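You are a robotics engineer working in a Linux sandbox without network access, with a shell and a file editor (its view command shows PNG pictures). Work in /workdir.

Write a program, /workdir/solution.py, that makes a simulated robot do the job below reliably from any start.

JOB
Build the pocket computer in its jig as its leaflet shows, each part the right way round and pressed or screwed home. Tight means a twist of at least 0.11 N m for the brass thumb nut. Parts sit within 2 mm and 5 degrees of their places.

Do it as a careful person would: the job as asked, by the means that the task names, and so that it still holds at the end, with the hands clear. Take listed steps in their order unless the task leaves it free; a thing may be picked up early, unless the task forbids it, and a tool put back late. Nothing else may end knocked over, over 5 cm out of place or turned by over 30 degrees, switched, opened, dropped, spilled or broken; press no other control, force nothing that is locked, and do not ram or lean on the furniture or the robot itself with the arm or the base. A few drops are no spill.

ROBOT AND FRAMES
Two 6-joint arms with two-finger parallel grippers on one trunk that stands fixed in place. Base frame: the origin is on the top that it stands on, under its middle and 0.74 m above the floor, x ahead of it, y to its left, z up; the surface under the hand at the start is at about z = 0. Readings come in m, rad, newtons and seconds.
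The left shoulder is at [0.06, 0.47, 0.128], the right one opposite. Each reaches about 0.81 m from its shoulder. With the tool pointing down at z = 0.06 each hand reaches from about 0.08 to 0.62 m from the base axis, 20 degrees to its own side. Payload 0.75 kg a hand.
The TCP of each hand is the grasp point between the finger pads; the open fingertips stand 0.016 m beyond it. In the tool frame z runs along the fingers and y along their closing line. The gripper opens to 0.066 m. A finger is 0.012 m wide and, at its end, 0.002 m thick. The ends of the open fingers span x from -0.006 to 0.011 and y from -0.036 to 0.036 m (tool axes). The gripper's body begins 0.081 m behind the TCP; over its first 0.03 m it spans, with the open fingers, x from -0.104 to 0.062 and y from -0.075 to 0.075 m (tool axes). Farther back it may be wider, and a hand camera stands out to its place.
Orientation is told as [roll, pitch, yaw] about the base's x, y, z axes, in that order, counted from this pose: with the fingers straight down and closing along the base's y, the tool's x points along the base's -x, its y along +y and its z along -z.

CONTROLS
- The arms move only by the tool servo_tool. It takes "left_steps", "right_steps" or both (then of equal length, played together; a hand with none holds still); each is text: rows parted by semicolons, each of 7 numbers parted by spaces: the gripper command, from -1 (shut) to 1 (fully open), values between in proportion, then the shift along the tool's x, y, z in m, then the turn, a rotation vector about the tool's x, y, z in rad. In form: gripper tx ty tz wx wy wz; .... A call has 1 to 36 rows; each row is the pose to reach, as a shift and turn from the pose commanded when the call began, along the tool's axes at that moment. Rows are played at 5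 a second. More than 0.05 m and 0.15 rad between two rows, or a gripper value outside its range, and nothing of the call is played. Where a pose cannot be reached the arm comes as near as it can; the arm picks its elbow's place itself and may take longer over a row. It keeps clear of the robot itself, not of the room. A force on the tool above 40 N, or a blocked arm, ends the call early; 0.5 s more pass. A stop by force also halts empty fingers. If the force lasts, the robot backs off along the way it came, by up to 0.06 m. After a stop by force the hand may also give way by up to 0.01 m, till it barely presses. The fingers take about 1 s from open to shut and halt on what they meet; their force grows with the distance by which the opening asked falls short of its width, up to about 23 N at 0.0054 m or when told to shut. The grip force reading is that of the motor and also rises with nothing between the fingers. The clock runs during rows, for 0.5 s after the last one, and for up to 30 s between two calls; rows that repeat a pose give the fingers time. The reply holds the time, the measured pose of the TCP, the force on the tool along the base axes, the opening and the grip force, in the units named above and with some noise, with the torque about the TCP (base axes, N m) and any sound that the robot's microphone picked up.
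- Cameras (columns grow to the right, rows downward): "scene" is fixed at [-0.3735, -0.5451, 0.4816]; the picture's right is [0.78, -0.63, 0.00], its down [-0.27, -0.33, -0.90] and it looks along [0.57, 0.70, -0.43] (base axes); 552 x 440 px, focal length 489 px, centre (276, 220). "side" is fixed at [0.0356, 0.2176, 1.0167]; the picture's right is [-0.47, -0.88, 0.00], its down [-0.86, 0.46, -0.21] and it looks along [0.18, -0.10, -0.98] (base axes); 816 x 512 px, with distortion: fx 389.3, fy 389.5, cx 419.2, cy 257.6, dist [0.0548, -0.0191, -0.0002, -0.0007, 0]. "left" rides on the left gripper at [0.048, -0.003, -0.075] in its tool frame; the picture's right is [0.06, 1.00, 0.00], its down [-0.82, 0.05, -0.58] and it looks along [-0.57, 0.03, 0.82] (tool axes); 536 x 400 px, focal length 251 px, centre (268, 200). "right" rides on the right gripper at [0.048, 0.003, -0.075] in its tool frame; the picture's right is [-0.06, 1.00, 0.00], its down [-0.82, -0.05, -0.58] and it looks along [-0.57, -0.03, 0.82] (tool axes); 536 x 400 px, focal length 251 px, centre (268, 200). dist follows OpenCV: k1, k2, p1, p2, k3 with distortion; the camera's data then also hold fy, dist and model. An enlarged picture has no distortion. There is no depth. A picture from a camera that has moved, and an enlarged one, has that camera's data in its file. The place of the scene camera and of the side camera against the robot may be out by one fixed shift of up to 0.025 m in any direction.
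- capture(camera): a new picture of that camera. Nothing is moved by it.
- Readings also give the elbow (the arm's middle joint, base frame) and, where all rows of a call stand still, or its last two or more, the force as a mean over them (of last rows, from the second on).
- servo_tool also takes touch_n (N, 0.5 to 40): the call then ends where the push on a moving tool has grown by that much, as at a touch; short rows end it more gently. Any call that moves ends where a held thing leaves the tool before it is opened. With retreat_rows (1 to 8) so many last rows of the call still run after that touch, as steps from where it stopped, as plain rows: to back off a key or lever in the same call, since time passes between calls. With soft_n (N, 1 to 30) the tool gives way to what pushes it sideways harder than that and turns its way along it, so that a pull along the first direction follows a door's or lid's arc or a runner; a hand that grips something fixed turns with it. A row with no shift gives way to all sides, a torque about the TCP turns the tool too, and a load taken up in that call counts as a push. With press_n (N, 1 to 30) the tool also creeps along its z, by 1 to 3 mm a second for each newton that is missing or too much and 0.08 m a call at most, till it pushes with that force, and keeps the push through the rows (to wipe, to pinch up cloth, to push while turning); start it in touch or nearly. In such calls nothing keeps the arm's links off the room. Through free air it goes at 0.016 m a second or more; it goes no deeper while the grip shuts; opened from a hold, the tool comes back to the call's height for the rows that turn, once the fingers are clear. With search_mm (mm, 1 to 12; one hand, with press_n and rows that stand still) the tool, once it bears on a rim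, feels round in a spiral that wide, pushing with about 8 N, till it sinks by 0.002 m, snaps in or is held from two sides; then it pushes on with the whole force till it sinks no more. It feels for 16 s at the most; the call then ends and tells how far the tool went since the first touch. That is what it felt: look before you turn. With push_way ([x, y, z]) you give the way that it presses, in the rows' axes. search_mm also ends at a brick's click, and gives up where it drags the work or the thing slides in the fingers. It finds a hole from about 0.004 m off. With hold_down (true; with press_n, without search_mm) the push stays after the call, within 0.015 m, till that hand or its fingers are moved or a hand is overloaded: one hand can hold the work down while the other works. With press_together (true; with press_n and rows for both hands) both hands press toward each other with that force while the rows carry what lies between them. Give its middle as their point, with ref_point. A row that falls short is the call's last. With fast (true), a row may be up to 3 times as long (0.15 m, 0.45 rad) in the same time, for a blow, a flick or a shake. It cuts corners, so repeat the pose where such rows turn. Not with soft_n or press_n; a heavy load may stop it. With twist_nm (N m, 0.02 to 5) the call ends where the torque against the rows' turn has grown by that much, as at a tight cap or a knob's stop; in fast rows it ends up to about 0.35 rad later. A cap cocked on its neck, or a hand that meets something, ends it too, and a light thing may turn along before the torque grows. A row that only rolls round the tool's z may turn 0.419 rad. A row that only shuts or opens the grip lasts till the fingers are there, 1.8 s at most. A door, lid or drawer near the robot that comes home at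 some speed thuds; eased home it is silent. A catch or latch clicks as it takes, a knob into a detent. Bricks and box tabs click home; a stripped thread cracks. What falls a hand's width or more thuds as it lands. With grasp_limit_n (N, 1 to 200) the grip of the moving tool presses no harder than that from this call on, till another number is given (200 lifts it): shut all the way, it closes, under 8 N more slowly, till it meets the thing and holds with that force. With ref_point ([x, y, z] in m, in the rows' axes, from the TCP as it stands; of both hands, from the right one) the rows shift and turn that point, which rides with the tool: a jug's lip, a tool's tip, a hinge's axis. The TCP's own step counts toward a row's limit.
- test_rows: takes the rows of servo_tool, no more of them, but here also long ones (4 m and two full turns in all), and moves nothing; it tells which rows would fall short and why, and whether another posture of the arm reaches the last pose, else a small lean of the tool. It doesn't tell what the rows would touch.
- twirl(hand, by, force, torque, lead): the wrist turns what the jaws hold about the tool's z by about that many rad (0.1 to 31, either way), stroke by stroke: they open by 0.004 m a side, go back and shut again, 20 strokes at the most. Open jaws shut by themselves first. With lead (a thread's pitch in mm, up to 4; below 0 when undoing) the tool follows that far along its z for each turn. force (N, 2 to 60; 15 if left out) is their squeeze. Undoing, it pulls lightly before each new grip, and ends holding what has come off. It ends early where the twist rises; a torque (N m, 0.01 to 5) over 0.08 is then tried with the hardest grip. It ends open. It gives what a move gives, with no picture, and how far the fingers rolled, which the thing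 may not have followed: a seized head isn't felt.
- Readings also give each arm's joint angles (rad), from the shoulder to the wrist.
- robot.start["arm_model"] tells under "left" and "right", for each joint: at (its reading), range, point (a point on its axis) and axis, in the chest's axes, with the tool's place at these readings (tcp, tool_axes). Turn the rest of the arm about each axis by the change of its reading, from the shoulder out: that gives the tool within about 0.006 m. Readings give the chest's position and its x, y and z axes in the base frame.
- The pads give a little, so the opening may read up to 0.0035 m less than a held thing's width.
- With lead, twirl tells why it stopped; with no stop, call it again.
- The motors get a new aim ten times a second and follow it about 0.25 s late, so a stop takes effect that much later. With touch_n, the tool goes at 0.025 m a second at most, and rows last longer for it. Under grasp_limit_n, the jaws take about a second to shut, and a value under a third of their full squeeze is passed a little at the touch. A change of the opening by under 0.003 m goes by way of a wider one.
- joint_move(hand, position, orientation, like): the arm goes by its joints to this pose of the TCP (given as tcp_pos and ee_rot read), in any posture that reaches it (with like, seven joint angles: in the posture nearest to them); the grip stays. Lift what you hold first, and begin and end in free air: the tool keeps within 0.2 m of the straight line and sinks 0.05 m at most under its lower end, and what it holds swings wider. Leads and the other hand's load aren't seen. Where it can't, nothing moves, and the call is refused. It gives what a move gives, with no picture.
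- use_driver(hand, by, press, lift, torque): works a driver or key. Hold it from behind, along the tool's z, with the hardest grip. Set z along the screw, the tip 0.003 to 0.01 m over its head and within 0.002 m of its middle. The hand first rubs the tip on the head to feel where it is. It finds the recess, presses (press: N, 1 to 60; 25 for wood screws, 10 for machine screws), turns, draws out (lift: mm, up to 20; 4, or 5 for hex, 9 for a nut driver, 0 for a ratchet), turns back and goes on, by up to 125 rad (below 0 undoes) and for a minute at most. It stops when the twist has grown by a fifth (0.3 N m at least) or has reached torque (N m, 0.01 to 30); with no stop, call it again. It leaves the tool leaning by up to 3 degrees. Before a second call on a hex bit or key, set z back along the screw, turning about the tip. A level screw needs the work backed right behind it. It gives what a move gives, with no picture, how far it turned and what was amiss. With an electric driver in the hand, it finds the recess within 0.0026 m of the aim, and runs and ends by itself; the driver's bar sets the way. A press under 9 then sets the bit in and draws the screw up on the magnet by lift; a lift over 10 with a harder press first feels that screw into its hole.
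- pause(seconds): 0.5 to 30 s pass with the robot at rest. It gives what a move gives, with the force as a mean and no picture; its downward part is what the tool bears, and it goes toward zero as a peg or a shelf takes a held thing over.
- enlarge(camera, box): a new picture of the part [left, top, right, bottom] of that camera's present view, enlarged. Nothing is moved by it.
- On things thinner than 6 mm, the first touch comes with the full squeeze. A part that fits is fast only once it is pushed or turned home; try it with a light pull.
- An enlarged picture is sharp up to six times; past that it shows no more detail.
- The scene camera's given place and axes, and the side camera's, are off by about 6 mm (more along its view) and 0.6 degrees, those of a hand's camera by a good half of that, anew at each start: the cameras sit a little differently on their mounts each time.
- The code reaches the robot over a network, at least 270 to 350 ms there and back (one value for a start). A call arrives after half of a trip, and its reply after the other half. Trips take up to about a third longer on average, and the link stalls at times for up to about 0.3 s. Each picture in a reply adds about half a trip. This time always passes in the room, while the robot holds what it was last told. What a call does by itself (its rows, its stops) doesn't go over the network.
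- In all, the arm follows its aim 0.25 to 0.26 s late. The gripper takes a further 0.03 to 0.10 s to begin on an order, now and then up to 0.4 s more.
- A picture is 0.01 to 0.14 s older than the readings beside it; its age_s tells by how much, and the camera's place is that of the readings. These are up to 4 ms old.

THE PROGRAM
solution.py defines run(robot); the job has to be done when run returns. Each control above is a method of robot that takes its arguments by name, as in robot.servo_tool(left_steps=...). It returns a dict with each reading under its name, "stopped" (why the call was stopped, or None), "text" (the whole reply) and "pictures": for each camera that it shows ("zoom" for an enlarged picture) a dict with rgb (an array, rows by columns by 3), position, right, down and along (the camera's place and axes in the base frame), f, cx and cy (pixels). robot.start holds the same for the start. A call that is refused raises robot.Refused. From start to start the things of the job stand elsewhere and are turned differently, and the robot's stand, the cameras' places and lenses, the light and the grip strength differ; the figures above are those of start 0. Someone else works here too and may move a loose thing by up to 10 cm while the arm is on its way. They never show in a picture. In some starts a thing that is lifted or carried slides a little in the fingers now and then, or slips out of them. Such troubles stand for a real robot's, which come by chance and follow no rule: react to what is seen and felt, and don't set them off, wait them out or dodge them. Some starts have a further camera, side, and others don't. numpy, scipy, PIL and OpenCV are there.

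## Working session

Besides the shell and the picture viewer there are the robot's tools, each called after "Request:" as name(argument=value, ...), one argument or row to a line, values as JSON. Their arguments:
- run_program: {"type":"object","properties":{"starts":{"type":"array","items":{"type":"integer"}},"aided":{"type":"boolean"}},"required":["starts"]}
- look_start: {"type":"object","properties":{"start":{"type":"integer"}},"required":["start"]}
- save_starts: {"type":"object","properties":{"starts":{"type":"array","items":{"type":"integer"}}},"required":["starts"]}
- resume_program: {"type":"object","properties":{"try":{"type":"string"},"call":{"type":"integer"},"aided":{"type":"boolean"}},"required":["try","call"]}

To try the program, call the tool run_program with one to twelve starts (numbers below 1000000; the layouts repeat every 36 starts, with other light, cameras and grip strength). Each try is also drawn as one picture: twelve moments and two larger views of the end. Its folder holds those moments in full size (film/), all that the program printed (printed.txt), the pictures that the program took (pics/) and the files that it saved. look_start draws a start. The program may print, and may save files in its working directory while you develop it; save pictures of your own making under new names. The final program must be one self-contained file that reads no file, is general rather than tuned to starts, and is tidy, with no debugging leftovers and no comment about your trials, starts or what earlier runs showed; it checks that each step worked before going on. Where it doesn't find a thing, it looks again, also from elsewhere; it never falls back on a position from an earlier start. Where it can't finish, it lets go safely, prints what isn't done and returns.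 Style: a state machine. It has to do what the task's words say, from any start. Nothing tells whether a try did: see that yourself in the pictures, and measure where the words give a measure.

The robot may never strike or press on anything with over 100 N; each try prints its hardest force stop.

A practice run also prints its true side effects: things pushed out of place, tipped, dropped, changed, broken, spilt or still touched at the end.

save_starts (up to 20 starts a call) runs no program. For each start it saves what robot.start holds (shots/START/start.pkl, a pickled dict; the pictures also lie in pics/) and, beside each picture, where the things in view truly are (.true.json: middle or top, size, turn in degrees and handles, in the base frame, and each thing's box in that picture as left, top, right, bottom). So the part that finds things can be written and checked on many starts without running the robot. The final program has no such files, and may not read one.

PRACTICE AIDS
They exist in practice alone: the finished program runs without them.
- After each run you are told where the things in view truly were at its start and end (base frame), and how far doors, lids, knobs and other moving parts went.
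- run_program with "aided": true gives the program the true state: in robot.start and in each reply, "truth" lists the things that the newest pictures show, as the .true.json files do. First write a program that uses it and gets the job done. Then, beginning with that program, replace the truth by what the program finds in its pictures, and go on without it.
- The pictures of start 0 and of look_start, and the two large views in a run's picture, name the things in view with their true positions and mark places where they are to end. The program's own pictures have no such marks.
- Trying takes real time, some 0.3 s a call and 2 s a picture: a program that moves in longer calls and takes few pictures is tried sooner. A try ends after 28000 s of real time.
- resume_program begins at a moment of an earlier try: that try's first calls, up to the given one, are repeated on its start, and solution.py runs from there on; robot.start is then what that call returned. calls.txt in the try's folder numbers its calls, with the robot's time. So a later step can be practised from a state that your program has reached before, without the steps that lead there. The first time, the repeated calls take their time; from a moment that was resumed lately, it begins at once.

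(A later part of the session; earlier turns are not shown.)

```bash
cd /workdir && cat dev/seeing.py dev/planner.py dev/handling.py dev/harness.py dev/old/exp_pick1.py; cat show.sh ovm.py
```

```text
from parts import *

# ---------------------------------------------------------------------------- keeping track of the parts

WORK_AREA = np.array([(-0.12, -0.52), (0.64, 0.52)])
LEAFLET_SLOPE = np.array([0, 0.5, 0.866])


def ruling(views, places):
    """How clearly the leaflet's thin printed lines show, for each of its possible places."""
    rows = [(x, 0, 0) + LEAFLET_SLOPE * h for h in (6, 93, 180, 267) for x in np.linspace(-190, 190, 20)]
    columns = [(x, 0, 0) + LEAFLET_SLOPE * h for x in np.linspace(-201, 201, 5) for h in np.linspace(15, 260, 16)]
    points = np.array(rows + columns) * MM
    across = np.array([LEAFLET_SLOPE] * len(rows) + [(1, 0, 0)] * len(columns)) * 4 * MM
    total = np.zeros(len(places))
    for view in views:
        grey = np.log(cv2.GaussianBlur(view.image[..., 0], (0, 0), 0.7).clip(1) + 10)
        grey[cv2.resize(hidden_pixels(view, [view.fingers]), view.size) > 0] = 0
        grey[[0, -1]], grey[:, [0, -1]] = 0, 0
        seen = inv(view.place) @ places
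        rotations, shifts = seen[:, :3, :3].transpose(0, 2, 1), seen[:, None, :3, 3]
        left, line, right = (sample(grey, view.project((points + k * across) @ rotations + shifts))[..., 0]
                             for k in (-1, 0, 1))
        darker, lighter = np.minimum(left, right), np.maximum(left, right)
        total += ((np.clip(darker - line, 0, 0.04) - np.clip(line - lighter, 0, 0.04)) * (darker > 4.9)).sum(1)
    return total / 0.04


class Lookout(Bench):
    """Finds the parts and follows them from picture to picture."""

    def __init__(self, robot):
        super().__init__(robot)
        self.parts, self.rack = kit(), rack_shape()
        self.assembly = self.jig.shape

    def bodies(self, without=None):
        """The shapes and places of all that is known to lie on the bench."""
        bodies = [(self.assembly, self.jig.place), (self.rack, self.jig.place)]
        bodies += [(thing.shape, thing.place) for thing in self.parts
                   if thing.place is not None and thing.built_in is None and thing is not without]
        return bodies + [(self.leaflet.shape, self.leaflet.place)] * (self.leaflet.place is not None)

    def scenery(self, view, without=None):
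        return [(shape, inv(view.place) @ place) for shape, place in self.bodies(without)] + [view.fingers]

    def find_leaflet(self, views):
        def best(place, xs, ys, yaws, count=1):
            places = np.array([place @ flat_pose(x * MM, y * MM, 0, yaw * DEG) for x in xs for y in ys for yaw in yaws])
            scores = ruling(views, places)
            return [(scores[k], places[k]) for k in np.argsort(-scores)[:count]]

        rough = best(self.jig.place, [0], range(130, 330, 2), np.arange(-12, 12.1, 0.75), 6)
        _, place = max((best(place, range(-220, 220, 2), [0], [0])[0] for _, place in rough), key=lambda c: c[0])
        score, place = best(place, range(-6, 7, 2), range(-8, 9, 2), np.arange(-2, 2.1, 0.5))[0]
        self.leaflet.score = score
        if score > 60:
            self.leaflet.place = place

    def examine(self, view, part, place, doubt):
        """Fits a part near a place. Gives a score for it being there, from 0 to 1, and the fit."""
        prior, others = inv(view.place) @ place, self.scenery(view, part)
        found = fit([view], part.shape, prior, doubt, others)
        like, shown = likeness(view, part.shape, found.place, others)
        found.like, found.shown = like, shown
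        found.facing = facing(view, part.shape, found.place, others)
        amount = min(1.0, shown / 0.25, found.count / 10)
        return math.sqrt(found.support * like) * amount * (0.8 + 0.2 * found.facing), found

    def adopt(self, view, part, found):
        part.place, part.doubt = view.place @ found.place, 4 * found.covariance + spread(0.05, 0.01)

    def discover(self, part, views, area=WORK_AREA):
        """Searches pictures for a part. False if it is in none of them."""
        candidates = []
        for view in views:
            hidden = hidden_pixels(view, [body for body in self.scenery(view, part) if body[0] is not self.rack])
            reach = 0.06 + 0.6 * view.place[2, 3]
            low, high = np.maximum(view.place[:2, 3] - reach, area[0]), np.minimum(view.place[:2, 3] + reach, area[1])
            if (low < high).all():
                candidates += [(score, view, place) for score, place in part.pattern.matches(view, hidden, low, high, 2)]
        taken = [other.place[:2, 3] for other in self.parts if other is not part and other.place is not None]
        candidates = [c for c in candidates if all(norm(c[2][:2, 3] - spot) > 0.014 for spot in taken)]
        results = []
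        for score, view, place in sorted(candidates, key=lambda c: -c[0])[:5]:
            for flip in (0, math.pi) if part.period > math.pi else (0,):
                results.append((*self.examine(view, part, place @ flat_pose(0, 0, 0, flip), spread(*part.play)), view))
        self.results = results
        score, found, view = max(results, key=lambda result: result[0], default=(0, None, None))
        if score < 0.6:
            return False
        self.adopt(view, part, found)
        return True
from seeing import *

# ---------------------------------------------------------------------------- choosing hand and hold

CARRY_HEIGHT = 0.065
FINGER_MARGIN = 0.005


class Move:
    """One hand's way of taking a part from one place to another."""

    def __init__(self, arm, hold, source, target, cost):
        self.arm, self.hold, self.source, self.target, self.cost = arm, hold, source, target, cost


def finger_points(opening):
    """Points on the outside of both fingers, in the tool's frame."""
    return np.array([(x, side * (opening / MM / 2 + y), 16 - h) for side in SIDES for h in (0, 4, 8, 14, 20, 28, 40)
                     for x in (-1.3 - 0.35 * h, 3.7, 8.7 + 0.19 * h) for y in (0, 1.7 + 0.465 * h)]) * MM


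def ready_opening(hold):
    return min(hold.width + 2 * FINGER_MARGIN, OPEN)


class Planner(Lookout):

    def reach_cost(self, arm, hold, place):
        """How awkward it is for an arm to hold a part at a place and to lift it from there."""
        tool = place @ hold.tool
        posture = arm.solve(tool)
        above = None if posture is None else arm.solve(raised(tool, CARRY_HEIGHT + 0.015 - place[2, 3]))
        if above is None or max(abs(posture[5]), abs(above[5])) > 2.9:
            return math.inf
        room = min(self.clearance(arm, each, ready_opening(hold)) for each in (posture, above))
        if room < -0.004:
            return math.inf
        return (max(0.02 - room, 0) / 0.008) ** 2 + (max(0.8 - above[2], 0) / 0.25) ** 2

    def crowd_cost(self, part, hold, place):
        """How near the open fingers come to the part's neighbours."""
        points = apply(place @ hold.tool, finger_points(ready_opening(hold)))
        gap = min(shape.distance(apply(inv(at), points), 0.005) for shape, at in self.bodies(part))
        return ((0.005 - gap) / 0.002) ** 2

    def take_cost(self, arm, part, hold, place):
        cost = self.reach_cost(arm, hold, place)
        return cost + self.crowd_cost(part, hold, place) if cost < math.inf else cost

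    def seat_of(self, part):
        return self.jig.place @ part.seat

    def takes(self, part, arm, hold, place):
        """The cheapest way of taking a part that lies at a place with a hold: its cost and the part's pose."""
        return min(((self.take_cost(arm, part, hold, place @ twist), place @ twist) for twist in part.turns()),
                   key=lambda option: option[0])

    def plan(self, part, views):
        """The next move of a part: to its seat, or else to a free spot from which it can go there."""
        seat = self.seat_of(part)
        endings = [(hold.cost + self.reach_cost(arm, hold, seat), arm, hold) for arm in self.arms for hold in part.holds]
        endings = sorted((ending for ending in endings if ending[0] < math.inf), key=lambda ending: ending[0])
        best = Move(None, None, None, None, math.inf)
        for cost, arm, hold in endings:
            if cost < best.cost:
                take, source = self.takes(part, arm, hold, part.place)
                if cost + take < best.cost:
                    best = Move(arm, hold, source, seat, cost + take)
        if best.cost > RELAY_COST + endings[0][0]:
            best = self.plan_relay(part, endings, views, best)
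        if best.arm is None:
            raise Setback(f"no hand can take the {part.name}")
        return best

    def plan_relay(self, part, endings, views, best):
        starts = []
        for arm in self.arms:
            for hold in part.holds:
                cost, source = self.takes(part, arm, hold, part.place)
                starts.append((cost + 0.3 * hold.cost, arm, hold, source))
        starts = sorted((start for start in starts if start[0] < math.inf), key=lambda start: start[0])[:6]
        if not starts:
            return best
        floor = RELAY_COST + starts[0][0] + endings[0][0]
        for spot_cost, spot in self.free_spots(part, views, starts[0][1], endings[0][1]):
            if floor + spot_cost > best.cost - 0.2:
                break
            first = min(((cost + self.take_cost(arm, part, hold, spot), arm, hold, source)
                         for cost, arm, hold, source in starts), key=lambda option: option[0])
            if first[0] < math.inf:
                second = min(cost + self.take_cost(arm, part, hold, spot) for cost, arm, hold in endings[:6])
                total = RELAY_COST + spot_cost + first[0] + second
                if total < best.cost:
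                    best = Move(*first[1:], spot, total)
        return best

    def free_spots(self, part, views, giver, taker, count=150):
        """Poses on the bench where a part would lie clear of everything, those in easy reach first."""
        cell = 0.004
        x, y = np.meshgrid(*[np.arange(low, high, cell) for low, high in WORK_AREA.T])
        floor = np.dstack([x, y, np.zeros_like(x)])
        bare = np.zeros(x.shape, bool)
        for view in views:
            seen = apply(inv(view.place), floor)
            pixels = view.project(seen)
            shade = shades(sample(view.rgb, pixels))
            bare |= (view.shows(pixels) & (norm(seen, axis=2) < 1.35 * view.place[2, 3]) & (shade[..., 0] > 4.95)
                     & (norm(shade[..., 1:], axis=2) < 0.08))
        bare = bare.astype(np.uint8)
        for shape, place in self.bodies(part):
            outline = cv2.convexHull(np.rint((apply(place, shape.corners)[:, :2] - WORK_AREA[0]) / cell).astype(np.int32))
            cv2.fillConvexPoly(bare, outline, 0)
        cv2.circle(bare, np.rint(-WORK_AREA[0] / cell).astype(int).tolist(), int(0.05 / cell), 0, -1)
        room = cv2.distanceTransform(bare, cv2.DIST_L2, 5) * cell
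        footprint = np.array([(a, b, 0) for a in np.linspace(part.shape.low[0], part.shape.high[0], 9)
                              for b in np.linspace(part.shape.low[1], part.shape.high[1], 7)])
        centres = floor[::3, ::3][room[::3, ::3] > 0.015]
        stretch = np.max([norm(centres[:, :2] - arm.chain.points[0, :2], axis=1) for arm in (giver, taker)], 0)
        spots = []
        for yaw in np.arange(12) * 30 * DEG:
            points = centres[:, None] + apply(flat_pose(0, 0, 0, yaw), footprint)
            gap = sample(room, (points[..., :2] - WORK_AREA[0]) / cell)[..., 0].min(1)
            cost = (np.maximum(0.025 - gap, 0) / 0.012) ** 2 + (np.maximum(stretch - 0.5, 0) / 0.08) ** 2
            spots += [(c, flat_pose(*centre, yaw)) for c, centre in zip(cost[gap > 0.007], centres[gap > 0.007])]
        np.random.default_rng(0).shuffle(spots)
        return sorted(spots, key=lambda spot: spot[0])[:count]


RELAY_COST = 2.5
from planner import *

# ---------------------------------------------------------------------------- taking and placing


def note(*words):
    pass


def offset(target, place):
    """The step from a target to a place, in mm and degrees."""
    return pose_step(inv(target) @ place) / np.repeat([MM, DEG], 3)


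class Handler(Planner):

    def go(self, arm, tool, pace=1.0):
        """Moves the tool along a short, straight way."""
        way = pose_step(inv(arm.tool()) @ tool)
        if norm(way[:3]) < 0.008 and norm(way[3:]) < 5 * DEG:
            waypoints = [arm.trim(tool)]
        else:
            count = 1 + int(norm(way[:3]) / 0.025)
            waypoints = [arm.reach(arm.tool() @ step_pose(way * (k + 1) / count)) for k in range(count)]
        if any(posture is None for posture in waypoints) or not arm.glide(waypoints, pace):
            raise Setback(f"the {arm.hand} arm could not move as planned")

    def rise(self, arm, height):
        """Lifts the fingertips to a height."""
        tool = arm.tool()
        missing = height - apply(tool, FINGERTIP)[2]
        if missing > 0.003:
            self.go(arm, raised(tool, missing))

    def follow(self, view, part, shift_mm, turn_deg):
        """Fits a loose part near where it was last seen."""
        doubt = part.doubt + camera_doubt(inv(view.place) @ part.place, shift_mm, turn_deg) * 1
        if part.period < 0.5:
            doubt[5], doubt[:, 5], doubt[5, 5] = 0, 0, 1e-8
        score, found = self.examine(view, part, part.place, doubt)
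        note("follow", part.name, score, found, offset(part.place, view.place @ found.place), view, part)
        if score > 0.55:
            self.adopt(view, part, found)
        return score > 0.55

    def take(self, part, move):
        arm, hold = move.arm, move.hold
        part.place = move.source
        arm.ask_opening(OPEN)
        self.travel(arm, arm.reach(raised(part.place @ hold.tool, CARRY_HEIGHT - part.place[2, 3])))
        part.doubt = spread(*part.play)
        if not self.follow(arm.look(), part, 1, 0.2):
            raise Setback(f"the {part.name} is not where it was")
        arm.ask_opening(ready_opening(hold))
        self.go(arm, raised(part.place @ hold.tool, part.shape.high[2] + 0.006))
        self.follow(arm.look(), part, 0.5, 0.2)
        self.go(arm, part.place @ hold.tool, 0.5)
        for attempt in range(4):
            self.follow(arm.look(), part, 0.3, 0.1)
            miss = offset(part.place @ hold.tool, arm.tool())
            note("take miss", miss)
            if attempt == 3 or (abs(miss) < (1.5, 1.2, 0.8, 2, 2, 2)).all():
                break
            self.go(arm, part.place @ hold.tool)
        self.in_hand = inv(arm.tool()) @ part.place
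        arm.set_opening(0)
        note("closed", arm.opening / MM, arm.reply[arm.hand + "_grasp_force"])
        if not hold.width - 0.005 < arm.opening < hold.width + 0.002:
            raise Setback(f"the fingers did not close on the {part.name}")
        part.place = None
        self.hand_doubt = spread(1.2, (1.5, 1.5, 2 if part.period > 0.5 else 0.01))
        self.go(arm, raised(arm.tool(), CARRY_HEIGHT - move.source[2, 3]))
        self.view_held(arm, part)

    def view_held(self, arm, part, view=None):
        view = view or arm.look()
        prior = arm.tool() @ self.in_hand
        score, found = self.examine(view, part, prior, self.hand_doubt)
        note("held", part.name, score, found, offset(prior, view.place @ found.place), view, part)
        if score > 0.5:
            self.in_hand = arm.mount() @ found.place
            self.hand_doubt = 4 * found.covariance + spread(0.3, (0.4, 0.4, 0.4 if part.period > 0.5 else 0.01))
        return view

    def view_jig(self, arm, view, part, shift_mm, turn_deg):
        prior = inv(view.place) @ self.jig_now
        others = [view.fingers, (part.shape, inv(arm.mount()) @ self.in_hand)]
        found = fit([view], self.assembly, prior, self.jig_doubt + camera_doubt(prior, shift_mm, turn_deg), others)
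        note("jig", found.support, found.count, offset(self.jig_now, view.place @ found.place), view, (self.assembly, found.place, others))
        if found.support > 0.6:
            self.jig_now, self.jig_doubt = view.place @ found.place, 4 * found.covariance

    def misfit(self, arm, part, shift_mm=0.3, turn_deg=0.1):
        """Looks at a held part and the jig. Gives the part's offset from its seat."""
        view = self.view_held(arm, part)
        self.view_jig(arm, view, part, shift_mm, turn_deg)
        miss = offset(self.jig_now @ part.seat, arm.tool() @ self.in_hand)
        note("misfit", miss, arm.opening / MM)
        return miss

    def over_seat(self, part, height):
        return self.jig_now @ raised(part.seat, height) @ inv(self.in_hand)

    def bring(self, part, arm):
        self.jig_now, self.jig_doubt = self.jig.place, spread(0.5, 0.2)
        load = apply(self.in_hand, part.shape.corners)
        self.travel(arm, arm.reach(self.over_seat(part, CARRY_HEIGHT - part.seat[2, 3])), load)
        self.misfit(arm, part, 1.5, 0.3)
        self.go(arm, self.over_seat(part, part.clear + 0.003))
        for attempt in range(6):
            miss = self.misfit(arm, part)
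            if attempt == 5 or (norm(miss[:2]) < 0.6 and abs(miss[5]) < 0.5):
                break
            self.go(arm, self.over_seat(part, part.clear + 0.003))

    def record(self, part, place):
        part.built_in = place
        self.assembly = Shape(self.assembly.solids + [solid.moved(place) for solid in part.shape.solids])
"""dev only: logging, overlays, checkpoints"""
import sys,os,pickle,time,glob,traceback
from base import Log
import handling
from handling import *
from tools import draw,save
np.set_printoptions(precision=2,suppress=True,linewidth=200)
class H:
    out=None; robot=None; B=None; n=0; pics=True
def fmt(w):
    if isinstance(w,Fit): return f"[s{w.support:.2f} n{w.count} l{getattr(w,'like',0):.2f} v{getattr(w,'shown',0):.2f} f{getattr(w,'facing',0):.1f}]"
    if isinstance(w,(float,np.floating)): return f'{w:.2f}'
    return str(w)
def note(*words):
    words=list(words); tag=''
    if len(words)>2 and isinstance(words[-2],View):
        what=words.pop(); view=words.pop()
        if H.pics:
            if isinstance(what,Part): f=[w for w in words if isinstance(w,Fit)][0]; what=(what.shape,f.place,H.B.scenery(view,what))
            H.n+=1; tag=f' o{H.n:03d}'; os.makedirs('ov',exist_ok=True)
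            cv2.imwrite(f'ov/{H.n:03d}.jpg',draw(view,[what[:2]],2,what[2])[:,:,::-1],[1,88])
    print(f'#{len(H.robot.log)-1+H.base}',*map(fmt,words),tag,file=H.out,flush=True)
def say(arm,tag=''):
    r=arm.reply; h=arm.hand
    note(tag,'F',np.array(r.get(h+'_mean force',r[h+'_force'])),'M',np.array(r[h+'_moment']),'w',arm.opening/MM,'|',r['stopped'],'|',extra(r))
def extra(r):
    return ' / '.join(l for l in r['text'].split('\n') if l and not l.startswith(('left_','right_','time_s','chest')))
def checkpoint(name):
    B=H.B
    for a in B.arms: a.robot=None
    os.makedirs('ck',exist_ok=True); n=len(H.robot.log)-1+H.base
    pickle.dump((n,B),open(f'ck/{n}.pkl','wb'))
    for a in B.arms: a.robot=H.robot
    note('CHECKPOINT',name)
def start(robot,cls):
    """fresh start, or the state checkpointed at the moment resumed"""
    H.robot=robot=Log(robot); H.out=open('out.txt','w'); H.base=0
    for m in list(sys.modules.values()):
        if getattr(m,'note',None) is not None and '/workdir/dev' in (getattr(m,'__file__','') or '') and m.__name__!='harness': m.note=note
    if not os.path.exists('/workdir/resume.txt'):
        H.B=cls(robot); return H.B,True
    H.base,B=pickle.load(open(open('/workdir/resume.txt').read().strip(),'rb'))
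    B.__class__=cls
    for a in B.arms: a.robot=robot
    for p,q in zip(B.parts,kit()):
        for k,v in q.__dict__.items():
            if k not in('place','doubt','built_in'): setattr(p,k,v)
    H.B=B; return B,False
def finish():
    H.robot.save(); H.out.close()
import sys; sys.path.insert(0,'/workdir/dev')
from harness import *
def run(robot):
    B,fresh=start(robot,Handler)
    try:
        if fresh:
            V=[]
            for a in B.arms: a.rebase()
            for a in B.arms: B.learn_arm(a); V.append(B.survey(a))
            B.find_leaflet(V[0][2:]+V[1][2:]); V=V[0]+V[1]
            for p in sorted(B.parts,key=lambda p:-p.pattern.radius): note(p.name,B.discover(p,V))
            B.V=V
        for p in B.parts[:7]:
            if p.built_in is not None: continue
            checkpoint(p.name)
            m=B.plan(p,B.V); a=m.arm; note('plan',a.hand,m.hold.tilt,m.cost)
            B.take(p,m); B.bring(p,a); say(a,'hover')
            checkpoint('hover '+p.name)
            B.go(a,B.over_seat(p,-.001),.3); say(a,'down'); B.misfit(a,p)
            for f in (6,15):
                a.send(np.zeros((10,6)),press_n=f); say(a,f'press {f}'); B.misfit(a,p)
            a.set_opening(m.hold.width+.005); say(a,'open'); B.misfit(a,p)
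            a.send([(0,0,-.015,0,0,0),(0,0,-.04,0,0,0)]); a.ask_opening(OPEN); B.rise(a,.075)
            v=a.look(); prior=inv(v.place)@B.jig_now
            j=fit([v],B.assembly,prior,camera_doubt(prior,1,.3),[v.fingers,(p.shape,prior@p.seat)])
            f=fit([v],p.shape,j.place@p.seat,spread(1.5,2),[v.fingers,(B.assembly,j.place)])
            note('seated',j.support,f,offset(j.place@p.seat,f.place),v,(p.shape,f.place,[v.fingers,(B.assembly,j.place)]))
            B.record(p,p.seat)
    except Exception: note(traceback.format_exc())
    finally: finish()
#!/bin/bash
# show.sh run pattern
cat /workdir/runs/$1/out.txt | tr -s ' ' | sed -E 's/(left|right) joints allow a turn[^]]*\]( \/ )?//; s/\| None \|//' | grep -E "$2" | cut -c1-${3:-220}
import sys,cv2,glob
from mont import mont
d=sys.argv[1]; cols=int(sys.argv[2]); sc=float(sys.argv[3]); ims=[]
for a in sys.argv[4:]:
    n,*c=a.split(':'); im=cv2.imread(f'/workdir/runs/{d}/ov/{int(n):03d}.jpg')[:,:,::-1].copy()
    if c: im=im[100:560,250:820].copy()
    cv2.putText(im,n,(5,25),0,.9,(255,0,0),2); ims.append(im)
mont(ims,cols,'/tmp/m.png',sc)
```

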